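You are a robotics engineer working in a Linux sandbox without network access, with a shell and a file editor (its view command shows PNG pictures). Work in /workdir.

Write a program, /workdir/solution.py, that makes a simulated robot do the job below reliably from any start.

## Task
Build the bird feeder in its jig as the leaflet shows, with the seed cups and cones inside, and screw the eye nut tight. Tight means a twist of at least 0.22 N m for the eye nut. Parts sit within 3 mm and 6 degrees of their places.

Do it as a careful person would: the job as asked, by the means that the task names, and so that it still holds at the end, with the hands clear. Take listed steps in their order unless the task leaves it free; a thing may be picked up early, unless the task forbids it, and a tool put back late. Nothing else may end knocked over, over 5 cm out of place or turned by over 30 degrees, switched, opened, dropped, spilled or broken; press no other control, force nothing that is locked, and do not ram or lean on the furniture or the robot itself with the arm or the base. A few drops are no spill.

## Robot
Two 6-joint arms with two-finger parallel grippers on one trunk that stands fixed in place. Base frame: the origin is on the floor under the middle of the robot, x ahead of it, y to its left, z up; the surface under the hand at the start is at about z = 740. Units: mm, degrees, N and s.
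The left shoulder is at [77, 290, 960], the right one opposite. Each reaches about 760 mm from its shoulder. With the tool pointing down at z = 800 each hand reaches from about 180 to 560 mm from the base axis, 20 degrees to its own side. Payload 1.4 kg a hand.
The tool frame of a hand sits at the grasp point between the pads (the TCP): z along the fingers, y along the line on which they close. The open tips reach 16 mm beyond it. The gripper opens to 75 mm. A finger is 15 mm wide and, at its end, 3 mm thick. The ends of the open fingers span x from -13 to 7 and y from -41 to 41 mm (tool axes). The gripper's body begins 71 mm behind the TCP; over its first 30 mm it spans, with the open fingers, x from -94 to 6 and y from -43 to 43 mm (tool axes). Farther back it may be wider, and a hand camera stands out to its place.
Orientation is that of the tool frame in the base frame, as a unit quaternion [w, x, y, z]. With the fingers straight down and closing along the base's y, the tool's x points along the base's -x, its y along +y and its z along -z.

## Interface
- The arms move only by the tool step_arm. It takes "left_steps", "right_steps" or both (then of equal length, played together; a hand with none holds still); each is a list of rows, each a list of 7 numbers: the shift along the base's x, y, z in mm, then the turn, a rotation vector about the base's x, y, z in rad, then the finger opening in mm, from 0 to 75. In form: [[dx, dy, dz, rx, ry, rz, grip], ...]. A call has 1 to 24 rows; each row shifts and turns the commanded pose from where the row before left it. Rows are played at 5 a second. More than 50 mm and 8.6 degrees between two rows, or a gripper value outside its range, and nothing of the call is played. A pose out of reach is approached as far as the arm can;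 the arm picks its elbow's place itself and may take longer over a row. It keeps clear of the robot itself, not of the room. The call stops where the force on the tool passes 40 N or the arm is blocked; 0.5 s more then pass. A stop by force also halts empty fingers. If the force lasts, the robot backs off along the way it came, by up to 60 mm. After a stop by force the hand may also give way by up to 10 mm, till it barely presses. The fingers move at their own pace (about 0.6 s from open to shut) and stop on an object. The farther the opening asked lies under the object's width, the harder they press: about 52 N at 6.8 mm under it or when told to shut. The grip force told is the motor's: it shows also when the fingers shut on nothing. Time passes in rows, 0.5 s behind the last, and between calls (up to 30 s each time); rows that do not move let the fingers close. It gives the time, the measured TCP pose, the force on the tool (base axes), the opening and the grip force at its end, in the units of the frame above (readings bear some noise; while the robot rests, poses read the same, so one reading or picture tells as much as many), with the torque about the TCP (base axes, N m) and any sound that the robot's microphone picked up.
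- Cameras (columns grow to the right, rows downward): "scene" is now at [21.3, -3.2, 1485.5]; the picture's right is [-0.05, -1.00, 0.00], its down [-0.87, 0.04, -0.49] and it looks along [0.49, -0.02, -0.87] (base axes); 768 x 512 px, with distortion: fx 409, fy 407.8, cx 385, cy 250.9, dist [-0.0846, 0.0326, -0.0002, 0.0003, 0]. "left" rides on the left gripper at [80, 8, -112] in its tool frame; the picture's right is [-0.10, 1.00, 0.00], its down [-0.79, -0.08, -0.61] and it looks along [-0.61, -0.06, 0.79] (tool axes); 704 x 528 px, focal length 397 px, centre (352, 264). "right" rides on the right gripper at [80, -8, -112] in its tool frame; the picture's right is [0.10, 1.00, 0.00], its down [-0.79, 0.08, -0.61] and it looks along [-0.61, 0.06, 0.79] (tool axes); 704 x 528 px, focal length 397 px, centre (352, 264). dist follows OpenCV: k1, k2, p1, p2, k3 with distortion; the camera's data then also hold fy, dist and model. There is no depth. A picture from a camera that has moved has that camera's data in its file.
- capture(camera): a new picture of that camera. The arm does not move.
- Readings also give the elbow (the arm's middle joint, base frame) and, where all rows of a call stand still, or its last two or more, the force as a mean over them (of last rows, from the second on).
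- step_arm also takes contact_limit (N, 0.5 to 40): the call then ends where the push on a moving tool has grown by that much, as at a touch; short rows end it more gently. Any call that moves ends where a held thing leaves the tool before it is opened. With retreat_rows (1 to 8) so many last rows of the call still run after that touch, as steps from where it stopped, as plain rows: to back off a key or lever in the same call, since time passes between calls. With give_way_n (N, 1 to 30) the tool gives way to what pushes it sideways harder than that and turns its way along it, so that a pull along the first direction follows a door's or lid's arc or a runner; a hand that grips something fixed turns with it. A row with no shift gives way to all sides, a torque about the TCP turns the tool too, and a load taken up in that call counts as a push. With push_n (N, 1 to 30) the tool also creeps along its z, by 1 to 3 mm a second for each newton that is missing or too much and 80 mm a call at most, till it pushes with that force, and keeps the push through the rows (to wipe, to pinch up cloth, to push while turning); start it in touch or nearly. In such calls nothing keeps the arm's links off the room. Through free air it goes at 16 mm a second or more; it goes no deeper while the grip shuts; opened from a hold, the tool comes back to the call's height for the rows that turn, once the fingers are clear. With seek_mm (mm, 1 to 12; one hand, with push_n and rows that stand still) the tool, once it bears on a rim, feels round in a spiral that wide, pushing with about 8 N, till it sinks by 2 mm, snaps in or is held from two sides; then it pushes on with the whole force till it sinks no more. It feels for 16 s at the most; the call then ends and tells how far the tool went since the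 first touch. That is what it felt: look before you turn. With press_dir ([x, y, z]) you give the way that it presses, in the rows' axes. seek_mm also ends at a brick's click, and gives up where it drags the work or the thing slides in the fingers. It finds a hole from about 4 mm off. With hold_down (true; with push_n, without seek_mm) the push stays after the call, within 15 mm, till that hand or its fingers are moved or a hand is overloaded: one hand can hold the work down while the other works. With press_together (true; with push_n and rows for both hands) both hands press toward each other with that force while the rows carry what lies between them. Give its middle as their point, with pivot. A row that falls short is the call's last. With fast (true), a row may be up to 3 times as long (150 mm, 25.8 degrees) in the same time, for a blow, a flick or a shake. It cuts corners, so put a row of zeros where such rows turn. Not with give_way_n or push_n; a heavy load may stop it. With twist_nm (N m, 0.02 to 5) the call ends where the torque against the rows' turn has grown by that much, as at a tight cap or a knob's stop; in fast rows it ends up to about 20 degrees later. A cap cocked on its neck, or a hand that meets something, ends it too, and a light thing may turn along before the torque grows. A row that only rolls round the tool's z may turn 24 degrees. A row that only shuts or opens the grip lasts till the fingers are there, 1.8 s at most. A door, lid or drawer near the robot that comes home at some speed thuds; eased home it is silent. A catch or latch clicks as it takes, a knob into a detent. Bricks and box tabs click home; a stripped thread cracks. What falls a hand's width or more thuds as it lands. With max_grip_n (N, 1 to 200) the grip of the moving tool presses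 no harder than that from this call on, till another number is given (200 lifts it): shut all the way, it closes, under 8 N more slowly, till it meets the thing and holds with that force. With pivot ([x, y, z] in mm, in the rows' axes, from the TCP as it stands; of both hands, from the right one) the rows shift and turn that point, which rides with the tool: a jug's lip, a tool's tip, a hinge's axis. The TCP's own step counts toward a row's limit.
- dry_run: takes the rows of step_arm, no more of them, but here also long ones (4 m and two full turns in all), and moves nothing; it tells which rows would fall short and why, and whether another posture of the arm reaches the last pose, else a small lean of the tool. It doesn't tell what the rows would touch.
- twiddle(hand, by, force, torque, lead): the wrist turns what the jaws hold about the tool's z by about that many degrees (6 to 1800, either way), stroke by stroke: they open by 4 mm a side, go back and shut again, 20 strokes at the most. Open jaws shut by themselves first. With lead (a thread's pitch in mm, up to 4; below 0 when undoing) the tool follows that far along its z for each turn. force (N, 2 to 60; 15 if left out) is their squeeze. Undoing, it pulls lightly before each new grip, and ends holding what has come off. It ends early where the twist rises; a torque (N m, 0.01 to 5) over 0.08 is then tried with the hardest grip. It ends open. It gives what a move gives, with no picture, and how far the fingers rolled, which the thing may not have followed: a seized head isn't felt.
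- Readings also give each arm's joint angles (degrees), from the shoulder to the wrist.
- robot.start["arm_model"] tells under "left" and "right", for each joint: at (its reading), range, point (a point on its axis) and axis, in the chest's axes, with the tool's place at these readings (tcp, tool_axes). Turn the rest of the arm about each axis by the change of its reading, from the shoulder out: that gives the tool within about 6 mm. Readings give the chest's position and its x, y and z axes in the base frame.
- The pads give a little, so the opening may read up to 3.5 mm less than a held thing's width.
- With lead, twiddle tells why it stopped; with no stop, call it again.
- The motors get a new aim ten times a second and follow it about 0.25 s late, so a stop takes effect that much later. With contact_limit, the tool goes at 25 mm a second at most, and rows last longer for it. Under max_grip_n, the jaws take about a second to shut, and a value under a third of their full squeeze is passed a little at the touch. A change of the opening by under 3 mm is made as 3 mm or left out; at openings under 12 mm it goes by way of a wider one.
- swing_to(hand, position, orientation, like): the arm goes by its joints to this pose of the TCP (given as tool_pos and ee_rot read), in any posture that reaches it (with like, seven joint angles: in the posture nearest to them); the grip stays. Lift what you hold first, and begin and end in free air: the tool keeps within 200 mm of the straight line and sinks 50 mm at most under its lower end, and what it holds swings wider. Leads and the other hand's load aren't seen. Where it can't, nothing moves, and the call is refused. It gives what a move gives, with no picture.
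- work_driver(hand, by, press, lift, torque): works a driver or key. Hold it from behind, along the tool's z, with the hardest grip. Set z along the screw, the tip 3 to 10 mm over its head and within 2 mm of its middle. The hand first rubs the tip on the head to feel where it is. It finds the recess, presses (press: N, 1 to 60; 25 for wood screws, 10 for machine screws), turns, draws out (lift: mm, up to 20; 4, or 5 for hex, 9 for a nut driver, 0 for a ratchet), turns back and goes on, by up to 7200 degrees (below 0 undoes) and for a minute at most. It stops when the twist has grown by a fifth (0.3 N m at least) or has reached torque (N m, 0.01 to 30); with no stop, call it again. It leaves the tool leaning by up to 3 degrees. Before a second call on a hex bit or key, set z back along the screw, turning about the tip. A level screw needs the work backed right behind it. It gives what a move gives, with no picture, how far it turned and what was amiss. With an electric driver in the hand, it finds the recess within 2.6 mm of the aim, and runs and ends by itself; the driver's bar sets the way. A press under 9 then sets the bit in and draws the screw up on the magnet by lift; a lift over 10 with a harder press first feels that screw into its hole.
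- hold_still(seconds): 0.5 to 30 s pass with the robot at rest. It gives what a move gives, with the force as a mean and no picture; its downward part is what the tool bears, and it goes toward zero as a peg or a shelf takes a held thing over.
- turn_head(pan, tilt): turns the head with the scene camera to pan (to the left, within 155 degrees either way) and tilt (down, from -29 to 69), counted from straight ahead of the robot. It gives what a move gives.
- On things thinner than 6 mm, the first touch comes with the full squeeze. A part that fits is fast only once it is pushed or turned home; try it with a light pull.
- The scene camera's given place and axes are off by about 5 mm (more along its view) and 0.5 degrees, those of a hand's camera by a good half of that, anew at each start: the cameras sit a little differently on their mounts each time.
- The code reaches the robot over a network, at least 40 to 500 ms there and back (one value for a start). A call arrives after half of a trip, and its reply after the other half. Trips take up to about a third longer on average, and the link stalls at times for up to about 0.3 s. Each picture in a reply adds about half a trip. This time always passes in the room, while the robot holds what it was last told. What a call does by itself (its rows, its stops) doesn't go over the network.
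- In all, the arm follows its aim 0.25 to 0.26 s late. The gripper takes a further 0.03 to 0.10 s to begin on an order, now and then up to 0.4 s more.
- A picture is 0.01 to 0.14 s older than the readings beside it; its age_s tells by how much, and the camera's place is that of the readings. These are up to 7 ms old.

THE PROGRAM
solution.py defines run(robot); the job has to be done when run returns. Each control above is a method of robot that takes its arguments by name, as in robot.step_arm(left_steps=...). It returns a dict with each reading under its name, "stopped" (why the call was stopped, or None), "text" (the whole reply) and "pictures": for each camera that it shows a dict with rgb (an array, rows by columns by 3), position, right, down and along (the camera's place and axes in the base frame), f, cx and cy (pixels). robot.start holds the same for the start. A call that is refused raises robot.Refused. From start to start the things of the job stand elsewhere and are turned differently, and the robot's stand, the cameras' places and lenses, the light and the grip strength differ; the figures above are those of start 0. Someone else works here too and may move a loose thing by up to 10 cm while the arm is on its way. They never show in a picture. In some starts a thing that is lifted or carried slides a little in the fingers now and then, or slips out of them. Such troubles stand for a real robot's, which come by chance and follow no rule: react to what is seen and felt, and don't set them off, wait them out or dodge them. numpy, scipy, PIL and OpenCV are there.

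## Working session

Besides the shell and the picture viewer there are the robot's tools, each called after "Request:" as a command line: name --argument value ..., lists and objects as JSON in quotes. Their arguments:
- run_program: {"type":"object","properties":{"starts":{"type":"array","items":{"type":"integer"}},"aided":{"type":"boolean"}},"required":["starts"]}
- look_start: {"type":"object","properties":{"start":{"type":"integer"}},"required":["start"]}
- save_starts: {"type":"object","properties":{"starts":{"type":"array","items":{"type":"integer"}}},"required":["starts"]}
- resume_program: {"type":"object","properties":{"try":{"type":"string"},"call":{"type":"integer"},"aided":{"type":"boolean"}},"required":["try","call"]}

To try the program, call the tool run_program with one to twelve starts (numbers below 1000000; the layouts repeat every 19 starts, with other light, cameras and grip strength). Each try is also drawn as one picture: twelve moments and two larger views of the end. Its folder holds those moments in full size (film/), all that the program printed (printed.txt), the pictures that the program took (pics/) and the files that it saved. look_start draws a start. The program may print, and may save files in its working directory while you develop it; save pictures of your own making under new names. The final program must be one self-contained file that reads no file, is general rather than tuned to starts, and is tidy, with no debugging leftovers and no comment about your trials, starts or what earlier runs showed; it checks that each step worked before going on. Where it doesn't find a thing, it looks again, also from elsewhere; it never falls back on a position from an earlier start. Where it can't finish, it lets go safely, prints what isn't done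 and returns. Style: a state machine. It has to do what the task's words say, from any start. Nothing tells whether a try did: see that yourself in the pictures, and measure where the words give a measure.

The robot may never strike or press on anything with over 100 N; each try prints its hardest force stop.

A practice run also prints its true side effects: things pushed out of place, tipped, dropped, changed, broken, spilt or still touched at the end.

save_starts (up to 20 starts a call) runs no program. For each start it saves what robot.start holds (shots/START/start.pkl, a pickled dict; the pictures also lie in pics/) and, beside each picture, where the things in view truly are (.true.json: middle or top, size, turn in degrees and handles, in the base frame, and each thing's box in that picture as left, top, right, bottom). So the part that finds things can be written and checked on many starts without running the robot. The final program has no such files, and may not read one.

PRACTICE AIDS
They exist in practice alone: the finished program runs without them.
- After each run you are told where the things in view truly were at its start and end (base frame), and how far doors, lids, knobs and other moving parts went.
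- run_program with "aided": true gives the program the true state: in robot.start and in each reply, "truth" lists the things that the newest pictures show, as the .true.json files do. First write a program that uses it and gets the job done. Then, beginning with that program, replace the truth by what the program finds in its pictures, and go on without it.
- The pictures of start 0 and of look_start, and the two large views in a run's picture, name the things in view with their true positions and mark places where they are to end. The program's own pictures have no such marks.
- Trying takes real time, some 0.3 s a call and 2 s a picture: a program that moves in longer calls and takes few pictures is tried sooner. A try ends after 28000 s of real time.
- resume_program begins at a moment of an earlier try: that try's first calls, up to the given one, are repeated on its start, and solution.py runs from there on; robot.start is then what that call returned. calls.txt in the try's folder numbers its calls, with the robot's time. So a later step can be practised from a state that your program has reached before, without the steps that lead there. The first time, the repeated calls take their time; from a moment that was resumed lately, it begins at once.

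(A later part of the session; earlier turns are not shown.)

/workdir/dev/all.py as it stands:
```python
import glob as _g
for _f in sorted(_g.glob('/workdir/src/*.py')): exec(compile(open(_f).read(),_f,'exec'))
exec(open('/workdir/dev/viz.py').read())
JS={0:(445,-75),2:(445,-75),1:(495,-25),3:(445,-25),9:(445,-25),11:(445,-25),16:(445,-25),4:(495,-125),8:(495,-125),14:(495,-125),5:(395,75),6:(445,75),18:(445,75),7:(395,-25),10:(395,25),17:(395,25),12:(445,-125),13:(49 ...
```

```bash
cd /workdir && sed -n 352,420p runs/028_start149/notes.txt | cut -c1-260; echo ------; sed -n '1,12p;165,340p' runs/028_start153/notes.txt | grep -v "look " | cut -c1-260
```

```text
   seen  [-0.5  0.4 -4.9 -0.3  0.4 -5. ] tilt [-0.  -1.1 -0.1] F [-2.4  2.3 -0.5]
      look l#625 d1.0/0.3 r#626 d0.7/0.1 | [ 1.1 -0.7 -4.9 -0.1 -3.6  0.1] s0.79
   END   [ 0.6  0.  -0.5  0.8  0.  -0.6] tilt [-0.   1.2 -0.1] F [-0.1 -0.5 -1.5]
Put in: roof slat.
   == take ridge board [ 38 382 -20] for 17 call 627 cost 6.2 left g [ 6.7 -0.  19.8] z [ 0.5  0.  -0.9] [-0.  -0.5 -0.9] stop 0 sl 32  3s
      look l#629 d1.9/0.1 | [ 1.9  0.5 -1.6  0.2 -0.1 -0.2] s0.93
      look l#632 d0.6/0.1 | [ 0.2  0.2 -0.6 -1.2  0.  -0.1] s0.89
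      look l#634 d0.5/0.4 | [-0.  -0.3  0.1  0.2 -0.   0.2] s0.90
   shut [ 0.7 -0.2 -0.5 -0.  -0.  -0. ] 29.0 30 [-0.9 -0.7  1.2]
      look l#640 d0.7/0.1 | [ 0.2 -1.1 -0.2 -0.2 -0.   0.1] s0.88
   -- fit ridge board [ 41 381   9] for 17 call 640 cost 2.6 left g [-7.8 -0.  21.2] z [ 0.5 -0.  -0.9] [-0.  -0.5 -0.9] stop 0 sl 32  0s
   [641] stopped: stopped in row 9 (left hand): the held thing left the tool; the commanded pose is now the measured one
   [641] heard: thud
stopped in row 9 (left hand): the held thing left the
Trouble: stopped in row 9 (left hand): the held thing left the tool; the commanded pose is now the measured one.
      look l#648 d1.5/0.2
      look l#650 d0.7/0.2
      look r#652 d1.6/0.1
      look r#654 d0.7/0.1
   survey [('pacer', 5.2, -19, -394, -25, 1), ('e nut', 3.2, -100, -382, -17, 106), ('board', 3.7, 72, 325, -21, 0)] missing [] 3s
Trouble: no way was found to take the ridge board.
      look l#661 d1.2/0.1
      look l#663 d0.7/0.2
      look r#665 d1.4/0.1
      look r#667 d0.7/0.1
   survey [('pacer', 5.2, -19, -394, -25, 1), ('e nut', 3.2, -100, -382, -17, 106), ('board', 3.8, 72, 325, -22, 0)] missing [] 3s
Trouble: no way was found to take the ridge board.
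      look l#674 d1.4/0.2
      look l#676 d1.1/0.1
      look r#678 d1.4/0.0
      look r#680 d0.6/0.2
   survey [('pacer', 5.2, -19, -394, -25, 1), ('e nut', 3.2, -100, -382, -17, 106), ('board', 3.8, 72, 325, -22, 0)] missing [] 0s
Trouble: no way was found to take the ridge board.
      look l#687 d1.0/0.2
      look l#689 d0.6/0.1
      look r#691 d1.5/0.1
      look r#693 d0.8/0.2
   survey [('pacer', 5.2, -19, -394, -25, 1), ('e nut', 3.2, -100, -382, -17, 106), ('board', 3.8, 72, 325, -21, 0)] missing [] 3s
Trouble: no way was found to take the ridge board.
      look l#700 d1.0/0.2
      look l#702 d0.6/0.2
      look r#704 d1.4/0.1
      look r#706 d0.7/0.1
   survey [('pacer', 5.2, -19, -394, -25, 1), ('e nut', 3.2, -100, -382, -17, 106), ('board', 3.8, 72, 325, -21, 0)] missing [] 0s
Trouble: no way was found to take the ridge board.
      look l#713 d1.1/0.2
      look l#715 d0.7/0.1
      look r#717 d1.4/0.1
      look r#719 d0.5/0.1
   survey [('pacer', 5.2, -19, -394, -25, 1), ('e nut', 3.2, -100, -382, -17, 106), ('board', 3.8, 72, 325, -21, 0)] missing [] 4s
Trouble: no way was found to take the ridge board.
      look l#726 d1.1/0.2
      look l#728 d0.8/0.1
      look r#730 d1.5/0.1
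      look r#732 d0.7/0.2
   survey [('pacer', 5.2, -19, -394, -25, 1), ('e nut', 3.2, -100, -382, -17, 106), ('board', 3.8, 72, 325, -21, 0)] missing [] 0s
Trouble: no way was found to take the ridge board.
      look l#739 d0.9/0.2
      look l#741 d0.7/0.2
      look r#743 d1.2/0.1
      look r#745 d0.5/0.2
   survey [('pacer', 5.2, -19, -394, -25, 1), ('e nut', 3.2, -100, -382, -17, 106), ('board', 3.7, 71, 325, -21, 0)] missing [] 3s
Trouble: no way was found to take the ridge board.
Not done: put in the ridge board; put in the spacer; put in the eye nut; tighten the eye nut.
wall 2909 {'step_arm': 1903, 'capture': 350} cpu 401 MB 267
------
   survey [('board', 6.0, -19, 452, -34, 3), ('d cup', 5.9, -123, 3, -29, 2), ('pacer', 5.7, -46, -392, -24, 1), (' beam', 4.0, 40, -358, -8, 1), ('e nut', 3.7, 28, -447, -26, 100), ('cone', 3.5, -153, 78, -29, 4), ('cone', 3.5, -66, -186, -31, 3), ('d cup', 3
   == take perch [-128  142  -17] for 0 call 24 cost 6.0 right g [-0.2  0.  12.6] z [ 0.6  0.  -0.8] [ 0.6  0.  -0.8] stop 0 sl 44  2s
   shut [ 0.7  0.9  0.   0.1 -0.   0. ] 9.0 10 [-0.1  0.1 -0.3]
   -- fit perch [-127  141   13] for 0 call 33 cost 2.5 right g [ 0.6  0.1 12.4] z [ 0.6 -0.  -0.8] [ 0.6  0.  -0.8] stop 0 sl 43  0s
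   shut [-0.3  0.8  0.4  0.1 -0.3  0.1] 11.2 12 [-0.1  0.1  0.5]
   -- fit gable [  37 -151   26] for 8 call 302 cost 1.2 right g [-24.5   0.2  77.2] z [ 0.6  0.  -0.8] [ 0.6 -0.  -0.8] stop 0 sl 46  0s
   hover [ -0.2   0.8 -16.9  -0.2   0.9 -16.7] tilt [-0.2  0.2 -0.1] F [-0.8 -0.7 -0.7]
   down  [  0.6  -0.1 -10.7   0.6  -0.2 -10.6] tilt [-0.1  0.2  0. ] F [0.3 1.3 0.5]
   seen  [  1.    0.  -10.2   1.   -0.1 -10. ] tilt [-0.1  0.3  0.1] F [0.3 1.3 0.5]
   push 0 [ 0.1  0.2 -0.7  0.1  0.2 -0.7] tilt [-0.2 -0.   0. ] F [0.7 0.5 1.7]
   home  [ 1.  -0.6  0.3  1.  -0.5  0.4] tilt [-0.1  0.2 -0.1] F [-0.4 -1.6  2. ]
   END   [ 0.8 -0.  -0.2  0.8 -0.1 -0.1] tilt [-0.   0.1  0. ] F [2.4 1.7 0.4]
Put in: gable.
   == take gable [  40 -200  -14] for 9 call 322 cost 1.2 right g [-2.3  0.  71.1] z [ 0.3  0.  -0.9] [ 0.3  0.  -0.9] stop 0 sl 38  0s
   shut [ 0.8  0.6 -0.3  0.   0.2 -0.1] 11.5 12 [-0.6  0.3 -0.3]
   -- fit gable [  40 -201   27] for 9 call 332 cost 0.8 right g [-1.4  0.1 70.3] z [ 0.3 -0.  -0.9] [ 0.3 -0.  -0.9] stop 0 sl 38  0s
   hover [ -0.3   0.  -17.2  -0.3  -0.  -17.2] tilt [-0.1  0.1  0.1] F [-0.3 -0.2 -1.1]
   down  [ 0.7  0.8 -8.2  0.7  0.7 -8.2] tilt [-0.2  0.1  0.1] F [2.5 0.5 0. ]
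   seen  [ 0.6  0.1 -7.5  0.6 -0.2 -7.3] tilt [0.1 0.2 0.4] F [2.5 0.5 0. ]
   push 0 [-0.2  0.2 -0.2 -0.2  0.2 -0.3] tilt [-0.2 -0.2  0. ] F [1.5 1.8 3.4]
   home  [0.1 0.4 0.4 0.1 0.4 0.4] tilt [-0.1 -0.1 -0.1] F [-3.6 -1.4  1.7]
   END   [-0.1  0.1  0.1 -0.1 -0.1  0.1] tilt [-0.2  0.   0.2] F [ 0.1  0.4 -2. ]
Put in: gable.
   == take side rail [  40 -255   -7] for 10 call 351 cost 6.2 right g [ 3.9  0.  13.2] z [ 0.3  0.  -0.9] [-0.  -0.3 -0.9] stop 0 sl 20  4s
   shut [ 0.9 -0.1  0.4 -0.   0.1 -0.1] 5.0 6 [ 0.2  0.4 -0.4]
   -- set_down side rail [  41 -255   24] for 10 call 362 cost 4.5 right g [-3.3 -0.2 14.2] z [ 0.3  0.  -0.9] [-0.   0.3 -0.9] stop 0 sl 38  2s
   == take side rail [-174 -104  -17] for 10 call 373 cost 5.9 right g [-0.5  0.  14. ] z [-0.  0. -1.] [-0. -0. -1.] stop 0 sl 32  5s
   shut [1.  0.2 0.7 0.1 0.2 0.2] 5.0 6 [-0.5  0.2 -0.1]
   -- set_down side rail [-173 -105   13] for 10 call 385 cost 6.1 right g [ 1.4 -0.1 15.7] z [-0.  0. -1.] [-0. -0. -1.] stop 0 sl 32  2s
   == take side rail [-176 -284  -17] for 10 call 396 cost 8.0 right g [-0.5  0.  14. ] z [-0.  0. -1.] [ 0.  0. -1.] stop 0 sl 48  6s
   shut [ 0.3 -1.4  0.6  0.2 -0.   0.1] 5.0 6 [ 1.1 -0.2 -0.3]
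   -- set_down side rail [-175 -282   15] for 10 call 407 cost 6.1 right g [ 0.2  0.2 15.2] z [-0.  0. -1.] [-0. -0. -1.] stop 0 sl 48  3s
   == take side rail [-176 -103  -17] for 10 call 419 cost 5.5 right g [-0.5  0.  14. ] z [-0.  0. -1.] [ 0.  0. -1.] stop 0 sl 49  6s
   shut [ 0.6 -0.5 -0.1  0.1  0.   0.3] 5.0 6 [ 0.9  0.5 -0.1]
   -- set_down side rail [-176 -103   15] for 10 call 428 cost 6.4 right g [-0.1  0.1 14.8] z [-0. -0. -1.] [-0. -0. -1.] stop 0 sl 49  3s
   == take side rail [-173 -104  -17] for 10 call 439 cost 5.7 right g [-0.5  0.  14. ] z [-0.  0. -1.] [ 0.  0. -1.] stop 0 sl 50  6s
   shut [-0.5  1.8 -0.2 -0.1  0.1 -0.2] 5.0 6 [-0.2 -0.9  0.2]
   -- set_down side rail [-171 -103   14] for 10 call 448 cost 5.2 right g [ 1.   0.1 14.2] z [-0.  0. -1.] [ 0. -0. -1.] stop 0 sl 49  3s
   == take side rail [-172 -105  -17] for 10 call 459 cost 5.5 right g [-0.5  0.  14. ] z [ 0.  0. -1.] [-0. -0. -1.] stop 0 sl 32  6s
   shut [-0.2  0.3  0.9  0.1  0.1 -0.3] 5.0 6 [-0.7  0.1  1.9]
   -- set_down side rail [-172 -105   14] for 10 call 468 cost 4.5 right g [ 0.7 -0.1 15.5] z [-0. -0. -1.] [-0.  0. -1.] stop 0 sl 34  3s
   == take side rail [-177 -284  -17] for 10 call 480 cost 8.0 right g [-0.5  0.  14. ] z [ 0.  0. -1.] [-0.  0. -1.] stop 0 sl 33  5s
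   shut [ 0.1  0.6  0.4  0.1 -0.1 -0.2] 5.0 6 [0.9 0.  1.5]
   -- set_down side rail [-177 -282   14] for 10 call 489 cost 5.3 right g [ 0.4 -0.  15. ] z [-0.  0. -1.] [ 0. -0. -1.] stop 0 sl 49  3s
   == take side rail [-174 -105  -17] for 10 call 501 cost 5.8 right g [-0.5  0.  14. ] z [-0.  0. -1.] [ 0.  0. -1.] stop 0 sl 50  6s
   shut [-0.9 -0.6 -0.9  0.2  0.1  0.1] 5.0 6 [1.3 1.1 0.4]
   -- set_down side rail [-173 -104   15] for 10 call 510 cost 5.1 right g [ 1.4  0.1 13.5] z [ 0.  0. -1.] [-0. -0. -1.] stop 0 sl 50  3s
   == take side rail [-174 -104  -17] for 10 call 521 cost 6.6 right g [-0.5  0.  14. ] z [-0.  0. -1.] [ 0.  0. -1.] stop 0 sl 50  6s
   shut [ 0.1 -0.5  0.1 -0.  -0.1  0. ] 5.0 6 [ 1.1 -0.3  0.4]
   -- set_down side rail [-171 -102   16] for 10 call 530 cost 7.8 right g [ 0.4 -0.2 15.1] z [ 0.  0. -1.] [ 0. -0. -1.] stop 0 sl 48  3s
   == take side rail [-172 -104  -17] for 10 call 541 cost 6.0 right g [-0.5  0.  14. ] z [-0.  0. -1.] [ 0.  0. -1.] stop 0 sl 50  6s
   shut [-1.   1.   0.4  0.   0.  -0.4] 5.0 6 [0.5 0.4 1.7]
   -- set_down side rail [-170 -103   15] for 10 call 550 cost 6.3 right g [ 1.5 -0.1 15. ] z [-0. -0. -1.] [ 0. -0. -1.] stop 0 sl 49  3s
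   == take side rail [-173 -104  -17] for 10 call 561 cost 8.3 right g [-0.5  0.  14. ] z [-0.  0. -1.] [ 0. -0. -1.] stop 0 sl 49  6s
   shut [ 1.3  0.5 -0.2 -0.1  0.1 -0.1] 5.0 6 [ 0.7 -0.3 -0.1]
   -- set_down side rail [-171 -103   14] for 10 call 570 cost 4.9 right g [-0.8  0.1 14.6] z [-0. -0. -1.] [ 0.  0. -1.] stop 0 sl 31  2s
   == take side rail [-172 -284  -17] for 10 call 582 cost 7.3 right g [-0.5  0.  14. ] z [ 0.  0. -1.] [ 0.  0. -1.] stop 0 sl 48  5s
   shut [-0.3 -0.8  0.7 -0.2  0.1  0.1] 5.0 6 [0.1 0.8 2.4]
   -- set_down side rail [-171 -282   14] for 10 call 591 cost 8.5 right g [ 0.8  0.  15. ] z [-0.  0. -1.] [ 0. -0. -1.] stop 0 sl 32  3s
   == take side rail [-174   47  -17] for 10 call 603 cost 8.4 right g [-0.5  0.  14. ] z [ 0.  0. -1.] [ 0.  0. -1.] stop 0 sl 49  6s
   shut [-0.9  1.3 -0.2  0.1  0.  -0.2] 5.0 6 [-1.8 -1.4  0.4]
   -- set_down side rail [-174   48   14] for 10 call 612 cost 7.9 right g [ 1.4  0.1 15.1] z [-0. -0. -1.] [ 0. -0. -1.] stop 0 sl 48  3s
   == take side rail [-174 -104  -17] for 10 call 623 cost 8.9 left g [-3.9  0.  13.2] z [-0.  -0.3 -0.9] [-0.  -0.3 -0.9] stop 0 sl 32  6s
   shut [ 0.3  0.3 -0.2  0.1 -0.3 -0.1] 5.0 6 [ 0.1 -0.9  0.1]
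   -- set_down side rail [-173 -104   14] for 10 call 635 cost 9.3 left g [-3.5  0.1 13.7] z [ 0.  -0.3 -0.9] [ 0.2 -0.3 -0.9] stop 0 sl 47  3s
   == take side rail [-129  -75  -17] for 10 call 646 cost 8.2 right g [-0.5  0.  14. ] z [-0. -0. -1.] [-0.  0. -1.] stop 0 sl 33  7s
   shut [ 0.3  0.8  0.3 -0.   0.1  0. ] 5.0 6 [0.1 0.3 1. ]
   -- set_down side rail [-127  -76   13] for 10 call 656 cost 5.5 right g [ 0.2 -0.1 15. ] z [-0. -0. -1.] [ 0. -0. -1.] stop 0 sl 49  3s
Trouble: the side rail gets no nearer to its seat.
Not done: put in the side rail; put in the side rail; put in the ridge beam; put in the roof slat; put in the roof slat; put in the roof slat; put in the roof slat; put in the ridge board; put in the spacer; put in the eye nut; tighten the eye nut.
wall 2077 {'step_arm': 1532, 'capture': 228} cpu 239 MB 240
```

```bash
cd /workdir && sed -n '255,460p' runs/028_start165/notes.txt | cut -c1-230
```

```text
   home  [ 0.4 -1.6  0.4  0.5 -1.6  1.2] tilt [ 0.3 -0.2 -0. ] F [2.6 1.5 4.4]
      look r#460 d0.7/0.2 l#461 d0.3/0.1 | [ 1.3  0.5 -0.2 -0.  -1.9 -0.1] s0.84
   END   [-0.9 -0.7  0.  -1.1 -0.7  0.5] tilt [ 0.2 -2.   0.1] F [ 0.8  0.2 -0.5]
Put in: side rail.
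   == take ridge beam [  60 -381  -13] for 12 call 462 cost 4.7 right g [45.9  0.   1.4] z [ 0.5 -0.3 -0.8] [ 0.   0.6 -0.8] stop 0 sl 31  1s
      look r#464 d1.6/0.2 | [0.  0.2 1.1 0.1 0.3 0.2] s0.89
      look r#467 d1.0/0.1 | [-0.8  0.5  0.4  0.6 -0.2 -0.1] s0.77
      look r#469 d0.5/0.2 | [ 0.4 -0.2 -0.4 -1.   0.4 -0. ] s0.76
   shut [-1.6 -0.1  0.6 -0.  -0.2  0. ] 13.3 14 [-1.8  0.  -0.1]
      look r#473 d0.6/0.2 | [-0.8 -0.6 -0.6  0.6  0.1  0. ] s0.86
   -- fit ridge beam [  63 -382   20] for 12 call 473 cost 2.4 right g [46.8 -0.1 -0.5] z [ 0.5 -0.3 -0.8] [ 0.   0.6 -0.8] stop 0 sl 33  0s
      look r#477 d3.1/0.2 l#478 d1.2/0.2 | [ 0.6  1.1  0.1 -0.1 -0.1  0.1] s0.32
Trouble: the ridge beam is not seen where it should be.
   -- fit ridge beam [  4 -16 180] for 12 call 479 cost 3.1 right g [46.8 -0.1 -0.5] z [ 0.   0.6 -0.8] [ 0.   0.6 -0.8] stop 0 sl 33  0s
      look r#481 d2.9/0.3 l#482 d0.5/0.1 | [ 0.6  1.   0.2  0.  -0.2  0. ] s0.31
Trouble: the ridge beam is not seen where it should be.
   -- set_down ridge beam [  2 -15 175] for 12 call 483 cost 14.9 right g [46.8 -0.1 -0.5] z [ 0.   0.6 -0.8] [ 0.   0.6 -0.8] stop 7 sl 33  0s
      look r#485 d3.5/0.6 | [ 0.1  3.8 -2.7 -4.  -1.5 -0.2] s0.54
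   [486] stopped: stopped in row 15 (right hand): the force on the tool changed by as much as was asked; the commanded pose now lies on the row's line, as far along as the tool got
Trouble: stopped in row 15 (right hand): the force on the tool changed by as much as was asked; the commanded pose now lies on the row's line, as far along as the tool got.
   -- fit ridge beam [-159    8   45] for 12 call 488 cost 4.8 right g [46.6 -0.9  1.6] z [ 0.   0.8 -0.6] [ 0.   0.7 -0.7] stop 0 sl 34  0s
      look r#490 d2.0/0.4 l#491 d1.1/0.3 | [ 2.3 12.2 29.6 11.7 -0.  -0.6] s0.44
   -- hand_over ridge beam [  2   8 206] for 12 call 491 cost 2.9 right g [ 62.7  -0.4 -15. ] z [ 0.   0.7 -0.7] [ 0.1  0.9 -0.5] stop 0.0 sl 38 HANDOVER 1s
      look l#496 d0.9/0.2 r#497 d2.3/0.1 | [-1.8 -1.3  4.1  1.8  1.4  2.4] s0.44
      look l#499 d1.4/0.1 r#500 d1.3/0.2 | [ 1.  -2.   4.2  2.5  0.7  0.3] s0.51
   shut [ 1.5 -0.5 -0.2  0.3 -0.1  0.4] 0.0 14 [ 0.3 -0.9  0.3]
Trouble: the fingers missed the ridge beam.
   -- hand_over ridge beam [-110   23  118] for 12 call 505 cost 4.0 right g [ 63.9   1.  -17.6] z [ 0.1  0.9 -0.5] [ 0.2  0.8 -0.5] stop 0.0 sl 41 HANDOVER 1s
      look l#510 d1.4/0.1 r#511 d1.7/0.2 | [ 0.5 -5.   3.4  3.9 -1.8  1.4] s0.44
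      look l#513 d1.6/0.1 r#514 d1.1/0.1 | [ 0.7 -2.5  4.6  2.8  0.7  0.4] s0.47
   shut [-1.6 -0.3  0.3  0.1 -0.3 -0.1] 0.0 14 [ 1.1 -1.1  0.1]
Trouble: the fingers missed the ridge beam.
   -- set_down ridge beam [-106   21  124] for 12 call 519 cost 27.0 right g [ 62.3  -0.3 -20.6] z [ 0.2  0.8 -0.5] [-0.   0.4 -0.9] stop 36 sl 55  0s
      look r#522 d1.8/0.4 | [ 0.   2.3 -2.  -2.4  0.4  0.3] s0.59
      look r#524 d0.9/0.2 | [-1.1  0.4 -3.1 -1.2  0.1  0.4] s0.62
      look r#530 d1.4/0.3 | [  2.  -31.8  -0.6  -0.8  -0.4  -2.1] s0.55
   == take ridge beam [-173   88  -19] for 12 call 531 cost 6.1 left g [8. 0. 9.] z [-0.  -0.8 -0.6] [-0.  -0.8 -0.6] stop 0 sl 34  0s
      look l#535 d2.0/0.3 | [-1.  -3.   1.2  2.5  0.1  0.7] s0.49
      look l#537 d1.0/0.1 | [  0.5 -21.1  -2.9  -1.2  -1.4   1.1] s0.46
   shut [-0.1  0.9 -0.7 -0.2 -0.1  0.2] 13.3 14 [ 0.1 -0.7 -0.8]
      look l#542 d1.5/0.3 | [ 0.3  1.6  2.3  5.2 -1.5  0.5] s0.49
   -- fit ridge beam [-174   65   13] for 12 call 542 cost 3.1 left g [ 7.9 -0.3  9. ] z [ 0.  -0.8 -0.6] [-0.  -0.8 -0.6] stop 0 sl 32  0s
   [543] stopped: stopped in row 8 (left hand): the held thing left the tool; the commanded pose is now the measured one
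   [543] heard: thud
stopped in row 8 (left hand): the held thing left the
Trouble: stopped in row 8 (left hand): the held thing left the tool; the commanded pose is now the measured one.
      look l#549 d1.4/0.1
      look l#551 d0.3/0.2
      look r#553 d0.9/0.2
      look r#555 d1.3/0.2
   survey [('board', 4.2, 40, 383, -22, 3), ('pacer', 3.4, -87, -286, -23, 1), ('e nut', 2.1, -137, -426, -22, 97), (' beam', 4.6, -148, -18, -17, 1)] missing [] 2s
   == take ridge beam [-148  -18  -17] for 12 call 555 cost 7.7 left g [8. 0. 9.] z [-0.  -0.8 -0.6] [-0.  -0.8 -0.6] stop 0 sl 33  0s
      look l#557 d0.8/0.3 | [ 0.3  0.2  0.3 -0.2 -0.3  0. ] s0.79
      look l#560 d1.1/0.3 | [-0.2 -1.5  0.5 -0.1 -0.   0.1] s0.86
      look l#562 d0.6/0.2 | [ 0.3  0.4  0.6  0.2  0.4 -0.1] s0.76
   shut [-0.7  0.3  0.7  0.1 -0.1  0.1] 13.5 14 [-1.   0.7  0.7]
      look l#566 d1.1/0.2 | [-0.6  0.1  0.4 -0.3 -0.2  0.2] s0.81
   -- fit ridge beam [-148  -20   13] for 12 call 566 cost 3.7 left g [-9.  -0.2  8.7] z [-0.  -0.8 -0.6] [-0.  -0.8 -0.6] stop 0 sl 32  0s
      look l#569 d1.2/0.2 r#570 d1.6/0.5 | [ 0.3  0.7 -0.8  0.  -0.   0.2] s0.71
      look l#572 d1.0/0.0 r#573 d0.4/0.1 | [-0.5  0.9 -0.3  0.1  0.  -0.1] s0.74
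   hover [ -0.6  -0.9 -69.4  -0.7  -0.9 -69.2] tilt [ 0.1 -0.2  0. ] F [ 0.6 -0.1 -0.9]
   down  [  1.1   0.5 -58.6   0.8   0.5 -59.3] tilt [-0.3  0.1  0.1] F [ 2.1 -2.   0.8]
      look l#576 d1.5/0.1 r#577 d0.5/0.1 | [-0.3  0.5 -1.6  0.1 -0.1 -0. ] s0.72
   seen  [  1.5   1.1 -56.8   1.2   1.1 -57.8] tilt [-0.4  0.   0.1] F [ 2.1 -2.   0.8]
   push 0 [  0.6   0.2 -44.3   0.2   0.2 -44.3] tilt [-0.   0.2  0.1] F [2.3 0.6 1. ]
   push 0 [ -1.   -0.2 -31.1  -1.2  -0.2 -30.8] tilt [0.1 0.1 0.1] F [-3.3  0.8 -1.2]
   push 0 [ -0.9  -0.3 -29.1  -1.1  -0.3 -28.6] tilt [0.2 0.  0.1] F [ 0.  -1.5  0.5]
      look l#581 d1.0/0.1 r#582 d0.3/0.1 | [-0.2  0.5 -0.7  0.   0.1  0. ] s0.76
   hover [ -0.4   0.2 -26.   -0.6   0.2 -25.6] tilt [0.1 0.  0.1] F [-2.8 -0.4 -0.5]
   down  [ -0.2   0.8 -17.2   0.1   0.8 -17.3] tilt [-0.  -0.1 -0.1] F [ 3.4 -1.9 -0.3]
      look l#585 d1.1/0.3 r#586 d0.6/0.1 | [-0.3  0.1 -1.4  0.1  0.1 -0.1] s0.73
   seen  [  0.3   1.  -15.7   0.4   1.  -16. ] tilt [-0.1 -0.1 -0. ] F [ 3.4 -1.9 -0.3]
   push 0 [ -0.9  -0.3 -13.   -0.9  -0.3 -12.1] tilt [ 0.3 -0.2 -0. ] F [-3.7  0.3 -0.8]
   push 3 [-0.3  0.8 -6.7 -0.5  0.8 -6.9] tilt [-0.1  0.2  0.1] F [ 2.4 -2.4  1.5]
      look l#590 d1.3/0.2 r#591 d0.4/0.1 | [-1.1  0.8 -0.5  0.   0.  -0. ] s0.70
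   hover [-0.8  0.1 -9.4 -1.   0.1 -9.1] tilt [0.1 0.  0.1] F [ 1.1 -1.  -0.4]
   down  [-0.7 -1.1 -5.9 -0.7 -1.1 -4.4] tilt [ 0.5 -0.1  0. ] F [0.5 0.  5.3]
      look l#595 d0.8/0.2 r#596 d0.3/0.1 | [-0.2  0.9 -0.4  0.8  0.2  0.1] s0.75
   hover [-0.7  0.2 -5.9 -0.2  0.2 -6.4] tilt [-0.2  0.  -0.2] F [ 0.1 -0.6 -0.5]
   rub   [ 0.8 -1.1 -5.6  0.2 -1.2 -4.2] tilt [ 0.5 -0.2  0.2] F [3.  0.1 2.7]
   down  [ 0.3 -1.8 -5.9 -0.3 -1.8 -3.8] tilt [ 0.8 -0.2  0.2] F [ 1.7 -0.3  3.4]
      look l#602 d2.0/0.3 r#603 d0.4/0.2 | [ 0.3  2.  -0.   0.9  0.1  0.2] s0.77
   hover [ 0.8 -0.6 -7.3  0.4 -0.6 -7.4] tilt [-0.  -0.1  0.2] F [ 3.2 -1.  -0.2]
   rub   [ 1.1 -1.7 -5.8  0.4 -1.7 -4.4] tilt [ 0.5 -0.4  0.3] F [1.6 0.3 2.8]
   down  [-0.4 -0.4 -6.1 -0.5 -0.4 -4.6] tilt [ 0.6 -0.   0. ] F [-2.5  1.1  0.4]
      look l#609 d0.8/0.1 r#610 d0.4/0.1 | [-0.4  0.8  0.2  0.8 -0.2  0. ] s0.74
   hover [-0.3  0.4 -7.2 -0.2  0.4 -7.8] tilt [-0.2 -0.1 -0. ] F [-1.6  0.1 -0.1]
   down  [ 0.8 -2.  -5.7  0.3 -2.  -3.8] tilt [ 0.7 -0.2  0.2] F [2.1 0.3 6. ]
      look l#614 d0.7/0.1 r#615 d0.3/0.1 | [-0.1  0.8 -0.   0.9 -0.1  0. ] s0.76
   hover [-0.7  0.3 -8.4 -0.7  0.3 -8.4] tilt [-0.  -0.1 -0. ] F [-2.1  0.5 -2.2]
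   rub   [-0.1 -1.6 -5.6 -0.3 -1.6 -4.8] tilt [ 0.3 -0.4  0.1] F [2.1 0.  4.7]
   down  [-0.1 -2.1 -6.2 -0.4 -2.1 -4.9] tilt [ 0.5 -0.1  0.1] F [1.3 1.  6. ]
      look l#621 d0.9/0.1 r#622 d0.7/0.1 | [ 0.3  0.9 -0.3  0.5 -0.1  0. ] s0.77
   hover [ 0.6 -0.5 -8.5  0.5 -0.5 -9.1] tilt [-0.2 -0.   0. ] F [ 1.7 -0.6 -0.2]
   rub   [-0.6 -2.  -6.2 -0.3 -2.  -5.2] tilt [ 0.4 -0.2 -0.1] F [3.3 0.2 3.2]
   down  [ 0.1 -2.7 -6.5 -0.5 -2.7 -4.2] tilt [0.8 0.3 0.2] F [1.8 0.6 7.2]
      look l#628 d1.0/0.1 r#629 d0.6/0.1 | [ 0.3  1.2 -0.1  0.9  0.   0.2] s0.76
   hover [-0.2 -0.2 -8.  -0.1 -0.2 -8.8] tilt [-0.3 -0.1 -0. ] F [ 1.1 -0.6 -0.3]
   down  [-0.1 -2.  -6.3 -0.7 -2.  -4.6] tilt [ 0.6 -0.3  0.2] F [ 1.8 -0.7  5. ]
      look l#633 d2.1/0.2 r#634 d0.5/0.0 | [ 0.2  2.  -0.4  0.6  0.2  0.1] s0.79
   hover [ 0.8 -0.6 -7.5  0.5 -0.6 -8.2] tilt [-0.3  0.2  0.1] F [ 1.1 -0.4  0.4]
   rub   [-0.5 -1.7 -5.8 -0.7 -1.7 -5.5] tilt [ 0.1 -0.1  0.1] F [-0.2 -1.2  3.1]
   down  [ 0.2 -2.4 -5.7 -0.3 -2.4 -4.1] tilt [ 0.6 -0.3  0.2] F [1.  0.5 6.2]
      look l#640 d1.3/0.2 r#641 d0.4/0.1 | [ 0.1  1.3 -0.2  0.7 -0.   0.2] s0.78
   hover [-0.2 -0.5 -8.3 -0.1 -0.5 -8.8] tilt [-0.2 -0.1 -0. ] F [1.8 0.3 0. ]
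   rub   [ 0.9 -2.4 -5.6  0.1 -2.4 -4.5] tilt [ 0.4 -0.2  0.3] F [2.2 1.8 3.4]
   down  [ 0.9 -2.5 -5.6  0.3 -2.5 -3.7] tilt [ 0.7 -0.5  0.2] F [ 2.6 -0.5  5.3]
      look l#647 d0.7/0.1 r#648 d0.4/0.1 | [ 0.8  0.9 -0.2  1.  -1.1  0.3] s0.74
   hover [-1.3  0.1 -7.3 -0.6  0.1 -8.1] tilt [-0.3 -0.4 -0.2] F [-0.4 -0.6 -0.6]
   down  [-0.8 -1.  -6.  -0.8 -1.  -4.7] tilt [ 0.5 -0.3  0. ] F [-2.6  0.3  3.3]
      look l#652 d1.5/0.2 r#653 d0.5/0.1 | [ 0.1  1.3 -0.2  0.5 -0.3  0. ] s0.76
   hover [-0.3 -0.  -8.3 -0.6 -0.  -8.9] tilt [-0.2 -0.2  0.1] F [-1.   0.3 -0.3]
   rub   [-0.3 -1.1 -6.8 -0.7 -1.1 -5.1] tilt [ 0.6 -0.5  0.2] F [ 2.1 -0.4  3.8]
   down  [-0.  -2.  -6.4 -0.8 -2.  -4.5] tilt [ 0.7 -0.3  0.3] F [-4.   1.4  1.7]
      look l#659 d1.5/0.2 r#660 d0.5/0.1 | [ 0.3  1.5 -0.9  1.  -0.6  0.1] s0.75
   hover [ -0.6  -0.2  -9.   -0.5  -0.2 -10.4] tilt [-0.5 -0.5 -0. ] F [ 0.7  1.  -0.4]
   rub   [-0.1 -2.3 -6.5 -0.6 -2.3 -5.4] tilt [ 0.4 -0.3  0.2] F [-0.3  0.3  2.9]
   down  [-0.  -3.  -7.  -1.  -3.  -4.3] tilt [ 1.  -0.4  0.3] F [-1.8  0.2  1.2]
Trouble: the ridge beam did not go in.
   -- set_down ridge beam [  2   6 181] for 12 call 666 cost 19.3 left g [-8.8 -0.4  7.4] z [-0.  -0.8 -0.6] [-0.  -0.8 -0.5] stop 7 sl 30  0s
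      look l#668 d5.6/1.3 | [-5.6  0.4 -4.7 -1.2  2.9 -0.3] s0.85
      look l#670 d4.2/0.7 | [-2.8  0.9 -5.1  0.6  0.2 -0.2] s0.84
      look l#676 d2.9/0.9 | [-4.1  0.2 -0.2 -0.7  0.  -0.4] s0.77
   == take ridge beam [-179  -30  -18] for 12 call 677 cost 10.1 left g [38.  0.  9.] z [-0.  -0.8 -0.6] [-0.  -0.8 -0.6] stop 0 sl 30  0s
      look l#680 d1.9/0.5 | [-0.4  0.2 -0.4  2.4 -0.4  0.1] s0.65
      look l#682 d2.4/0.7 | [ 0.9  0.9 -4.2  0.1  0.  -0.1] s0.74
   shut [-0.4 -0.6  0.2 -0.2 -0.   0.1] 13.3 14 [-0.4 -0.8  0.3]
      look l#687 d2.0/0.6 | [-1.1 -1.3 -1.6  0.9  0.9  0.2] s0.80
   -- fit ridge beam [-180  -30    8] for 12 call 687 cost 3.2 left g [-39.8  -0.1   8.2] z [-0.  -0.8 -0.7] [-0.  -0.8 -0.6] stop 0 sl 31  0s
      look l#689 d4.0/0.5 r#690 d1.3/0.4 | [ 0.1  0.5  0.3 -0.4  0.8 -0.2] s0.60
   -- fit ridge beam [  3   5 190] for 12 call 690 cost 3.4 left g [-40.2   0.    3.7] z [ 0.  -0.8 -0.6] [ 0.  -0.8 -0.6] stop 0 sl 32  0s
      look l#692 d2.2/0.4 r#693 d1.9/0.6 | [-0.8 -1.8 -5.5  0.1 -0.1 -0. ] s0.58
      look l#695 d2.3/0.3 r#696 d2.1/0.5 | [-0.8 -2.4 -4.1  0.1  0.1 -0.3] s0.68
   hover [  2.7  -3.1 -74.9   1.7  -3.1 -71.1] tilt [1.4 0.1 0.4] F [ 2.6 -0.4  3.3]
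   down  [  2.2  -3.9 -73.3   1.4  -4.  -68.5] tilt [1.8 0.1 0.3] F [0.4 1.  7.8]
      look l#700 d3.9/0.3 r#701 d1.6/0.5 | [-0.6  0.  -3.8  0.2 -0.1 -0.2] s0.71
   hover [ -1.4   2.9 -66.4  -1.    2.9 -68.3] tilt [-0.7 -0.3 -0.1] F [ 1.  -1.  -0.2]
   rub   [ -0.4   3.7 -57.4   0.3   3.7 -60.6] tilt [-1.2 -0.1 -0.2] F [3.6 0.1 0.7]
   down  [ -0.4   3.9 -56.6   1.1   3.8 -60.1] tilt [-1.3  0.1 -0.5] F [ 1.3 -0.1  1.8]
      look l#706 d2.7/0.3 r#707 d1.5/0.3 | [-0.3 -2.3 -2.7 -0.2  0.1 -0.3] s0.68
   seen  [  0.5   1.7 -54.2   1.2   1.7 -57.1] tilt [-1.1  0.3 -0.2] F [ 1.3 -0.1  1.8]
   push 0 [ -0.4   2.7 -43.5   0.3   2.7 -45.2] tilt [-0.6 -0.2 -0.3] F [ 1.5 -0.4  1. ]
   push 0 [ -0.6   2.5 -29.5   0.4   2.5 -31.5] tilt [-0.7 -0.1 -0.4] F [ 0.5 -0.1  0.1]
   push 0 [ -0.6   2.  -25.2   0.4   2.  -27.2] tilt [-0.8  0.  -0.3] F [-1.7  1.  -0.6]
      look l#711 d4.3/0.3 r#712 d0.8/0.2 | [-0.6 -0.9 -2.9  0.2 -0.1 -0.2] s0.72
   hover [ -0.7   0.9 -26.3  -0.2   0.9 -28.5] tilt [-0.8 -0.4 -0.2] F [ 0.8 -0.7 -0.1]
   down  [ -1.7   2.3 -17.   -1.    2.3 -19.7] tilt [-1.  -0.4 -0.2] F [-0.4 -1.8 -0.5]
      look l#715 d6.5/0.4 r#716 d0.8/0.1 | [-1.2 -1.1 -3.  -0.3  0.1 -0.2] s0.75
   seen  [  0.3   1.5 -14.6   0.3   1.5 -16.5] tilt [-0.7 -0.3  0. ] F [-0.4 -1.8 -0.5]
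   push 0 [ -2.    3.8 -11.3  -1.    3.8 -11.3] tilt [-0.  -0.4 -0.4] F [-0.2  0.  -1.2]
   push 0 [ -0.9   2.4 -10.3  -0.4   2.4 -10.2] tilt [ 0.1 -0.1 -0.2] F [2.  0.2 2.2]
      look l#719 d5.1/0.4 r#720 d0.6/0.1 | [-0.6 -2.9 -4.4  0.   0.1 -0.4] s0.78
   hover [-0.8  2.  -9.2 -0.4  2.  -9.9] tilt [-0.3 -0.3 -0.2] F [-2.5  0.1 -0.6]
   down  [-1.   0.2 -7.7 -0.9  0.2 -6.7] tilt [ 0.4 -0.5 -0. ] F [-1.   3.2  8.7]
      look l#724 d4.1/0.4 r#725 d0.6/0.1 | [-0.1 -0.8 -3.4 -0.2  0.3  0.1] s0.76
   hover [ -1.1   1.2 -10.6  -0.8   1.2 -11. ] tilt [-0.1 -0.2 -0.1] F [-2.1  0.3  0.2]
   rub   [-1.8  0.4 -8.4 -1.4  0.4 -7.2] tilt [ 0.4 -1.1 -0.2] F [0.5 1.8 5.9]
   down  [-1.2 -0.4 -8.8 -1.1 -0.4 -6.7] tilt [ 0.8 -0.5 -0. ] F [ 1.7  1.6 10.1]
      look l#731 d3.5/0.3 r#732 d0.6/0.1 | [-0.3 -0.1 -3.7  0.4  0.3  0.1] s0.79
   hover [ -0.9   1.1 -10.4  -0.6   1.1 -10.7] tilt [-0.1 -0.1 -0.1] F [0.3 0.3 0.2]
   rub   [-1.6  0.5 -7.3 -1.6  0.5 -6.5] tilt [ 0.3 -1.   0. ] F [-0.6  0.9  4.3]
   down  [-1.4 -0.2 -8.2 -1.4 -0.2 -6.9] tilt [ 0.5 -0.4  0. ] F [1.3 2.9 8. ]
      look l#738 d3.4/0.3 r#739 d0.5/0.2 | [-1.1 -0.7 -3.2  0.1  0.1  0.1] s0.77
   hover [ -0.9   0.5 -10.2  -0.9   0.5 -10.3] tilt [-0.  -0.1  0. ] F [-2.8 -0.1 -1.5]
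   down  [-0.9 -0.4 -8.  -1.  -0.4 -6.5] tilt [ 0.6 -0.3  0.1] F [ 1.   2.4 10.3]
      look l#743 d2.5/0.2 r#744 d0.6/0.2 | [-0.6 -0.1 -2.7  0.2  0.1  0. ] s0.77
   hover [ -1.6   2.4  -9.   -1.3   2.4 -10. ] tilt [-0.4 -0.3 -0.1] F [-1.7 -0.5 -0.6]
   rub   [-1.5  0.4 -6.8 -1.6  0.4 -6.1] tilt [ 0.2 -1.   0. ] F [2.6 2.3 7.3]
   down  [-1.6 -0.4 -7.8 -1.4 -0.4 -6.4] tilt [ 0.5 -0.2 -0.1] F [-0.6  2.6  7.6]
      look l#750 d2.8/0.2 r#751 d0.7/0.1 | [-0.8 -0.4 -2.9  0.2  0.1  0.2] s0.77
   hover [-1.2  0.3 -9.1 -1.   0.3 -9.4] tilt [-0.1 -0.  -0.1] F [-2.8  0.1 -0.8]
   rub   [-1.5 -0.4 -6.9 -1.8 -0.4 -5.9] tilt [ 0.3 -1.1  0.1] F [0.2 2.2 7.5]
   down  [-1.1 -1.2 -8.1 -1.4 -1.2 -6. ] tilt [ 0.8 -0.7  0.1] F [ 0.9  2.6 10.2]
      look l#757 d3.9/0.7 r#758 d1.2/0.2 | [-0.3  1.2 -3.8  0.3  0.5  0.2] s0.77
   hover [-0.9  0.9 -8.8 -0.5  0.9 -9.5] tilt [-0.3 -0.2 -0.2] F [ 0.1 -0.3  0.2]
   down  [-1.4 -1.5 -8.  -1.5 -1.5 -6.2] tilt [ 0.6 -0.3  0.1] F [-2.8  2.3  4.5]
      look l#762 d2.8/0.2 r#763 d0.8/0.1 | [-0.8  0.9 -2.7  0.2  0.4 -0.2] s0.78
   hover [ 0.5  0.2 -8.1 -0.2  0.2 -8. ] tilt [ 0.  -0.2  0.2] F [ 3.4 -0.9  0.4]
   rub   [-2.4 -0.7 -7.2 -1.7 -0.7 -6. ] tilt [ 0.4 -0.2 -0.3] F [-2.6  0.6  4.7]
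   down  [-1.7 -1.1 -8.4 -1.5 -1.1 -5.9] tilt [ 0.9 -0.  -0.1] F [2.2 0.4 8.1]
      look l#769 d2.7/0.3 r#770 d0.6/0.2 | [-0.5  0.2 -3.   0.5  0.1  0.1] s0.76
   hover [ -1.7   1.2  -9.9  -1.8   1.2 -10.5] tilt [-0.2 -0.1  0. ] F [ 0.2 -0.5  0.6]
   rub   [-2.2  0.4 -7.8 -0.9  0.4 -7.1] tilt [ 0.2 -0.6 -0.5] F [-2.2  0.6  2.9]
   down  [-1.9 -1.1 -7.9 -1.2 -1.1 -6.1] tilt [ 0.7 -0.1 -0.3] F [-2.9  2.1  6.4]
      look l#776 d3.5/0.6 r#777 d0.8/0.4 | [ 0.5  0.7 -3.6  0.5  0.5  0.2] s0.78
   hover [-0.6  1.  -8.7 -0.2  1.  -9.2] tilt [-0.2 -0.1 -0.1] F [ 2.7 -0.2  0.8]
   down  [-1.1 -1.1 -7.6 -1.3 -1.1 -6. ] tilt [ 0.6 -0.5  0.1] F [-2.5  1.4  4.1]
      look l#781 d3.7/0.5 r#782 d0.6/0.3 | [ 0.1  0.6 -3.4  0.3  0.4  0.1] s0.78
   hover [-0.7  1.  -8.4 -0.2  1.  -9.5] tilt [-0.4 -0.3 -0.2] F [ 1.6 -0.4  1.1]
   rub   [-1.9 -0.8 -6.9 -1.4 -0.8 -6.1] tilt [ 0.3 -1.  -0.2] F [-2.8  1.6  2.9]
   down  [-1.6 -1.7 -8.3 -1.6 -1.7 -6.1] tilt [ 0.8 -0.3 -0. ] F [1.9 1.9 7.3]
      look l#788 d3.0/0.1 r#789 d0.7/0.1 | [-0.3  1.1 -3.3  0.7 -0.2  0.5] s0.74
   hover [-1.5  1.5 -8.3 -0.9  1.5 -8.9] tilt [-0.2 -0.3 -0.2] F [ 0.  -0.5  0.7]
   rub   [-2.8 -0.5 -7.2 -1.9 -0.5 -5.7] tilt [ 0.6 -1.2 -0.3] F [0.8 2.6 6.6]
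   down  [-2.4 -1.3 -8.2 -2.  -1.3 -6.2] tilt [ 0.7 -0.5 -0.2] F [1.5 2.6 8.3]
Trouble: the ridge beam did not go in.
      look l#797 d4.5/0.9 | [-5.6  0.4 -4.3  0.6  1.3 -0.8] s0.89
      look l#799 d4.5/0.7 | [-3.6  1.  -4.  -0.   0.7 -0. ] s0.86
      look l#805 d3.6/0.9 | [-2.2  1.9 -4.2  0.5  1.3  0.2] s0.80
Not done: put in the ridge beam; put in the roof slat; put in the roof slat; put in the roof slat; put in the roof slat; put in the ridge board; put in the spacer; put in the eye nut; tighten the eye nut.
wall 3227 {'step_arm': 2716, 'capture': 292} cpu 144 MB 259
```

```bash
cd /workdir && cat dev/t43.py; python3 dev/t43.py runs/028_start165 260 1.0 3 473 477 478 481 482 485 2>&1 | tail -3
```

```text
# zooms on given calls: dir half scale cols n...
exec(open('/workdir/dev/all.py').read())
KINDS = {k.name: k for k in (PERCH, CUP, CONE, GABLE, RAIL, BEAM, SLAT, BOARD, BEAD, NUT)}
L=run_log(sys.argv[1]); half,s,cols=map(int,sys.argv[2:5]); ns=list(map(int,sys.argv[5:])); ims=[]
for k in L['looks']:
    for n,cam,pose in k['views']:
        if n in ns:
            v=View(load(L['pic'][n])); v.pose=pose
            parts=[(Body(KINDS[name].shape,p),f) for name,p,f in k['parts']]
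            bodies=[Body(BASE,k['kit']),Body(JIG_AND_RACKS,k['kit'])]+[p for p,_ in parts]+[Body(gripper(round(x[2]),False),x[1],traced=False) for x in k['arms'].values()]
            f=[p for p,f in parts if f]
            if half and f: c=v.project(apply(f[0].pose,f[0].shape.centre)).astype(int).clip(half,v.size-half); crop=(c[0]-half,c[1]-half,c[0]+half,c[1]+half)
            else: crop=None
            ims.append(overlay(v,bodies,s,crop,pitch=float(os.environ.get('PITCH',3)),label='%d %s'%(n,cam)))
stack(ims,n=cols)
    L=run_log(sys.argv[1]); half,s,cols=map(int,sys.argv[2:5]); ns=list(map(int,sys.argv[5:])); ims=[]
                            ^^^^^^^^^^^
ValueError: invalid literal for int() with base 10: '1.0'
```

```bash
cd /workdir && python3 dev/t43.py runs/028_start165 0 1 3 473 477 478 481 482 485 2>&1 | tail -3
```

```text
(no output)
```

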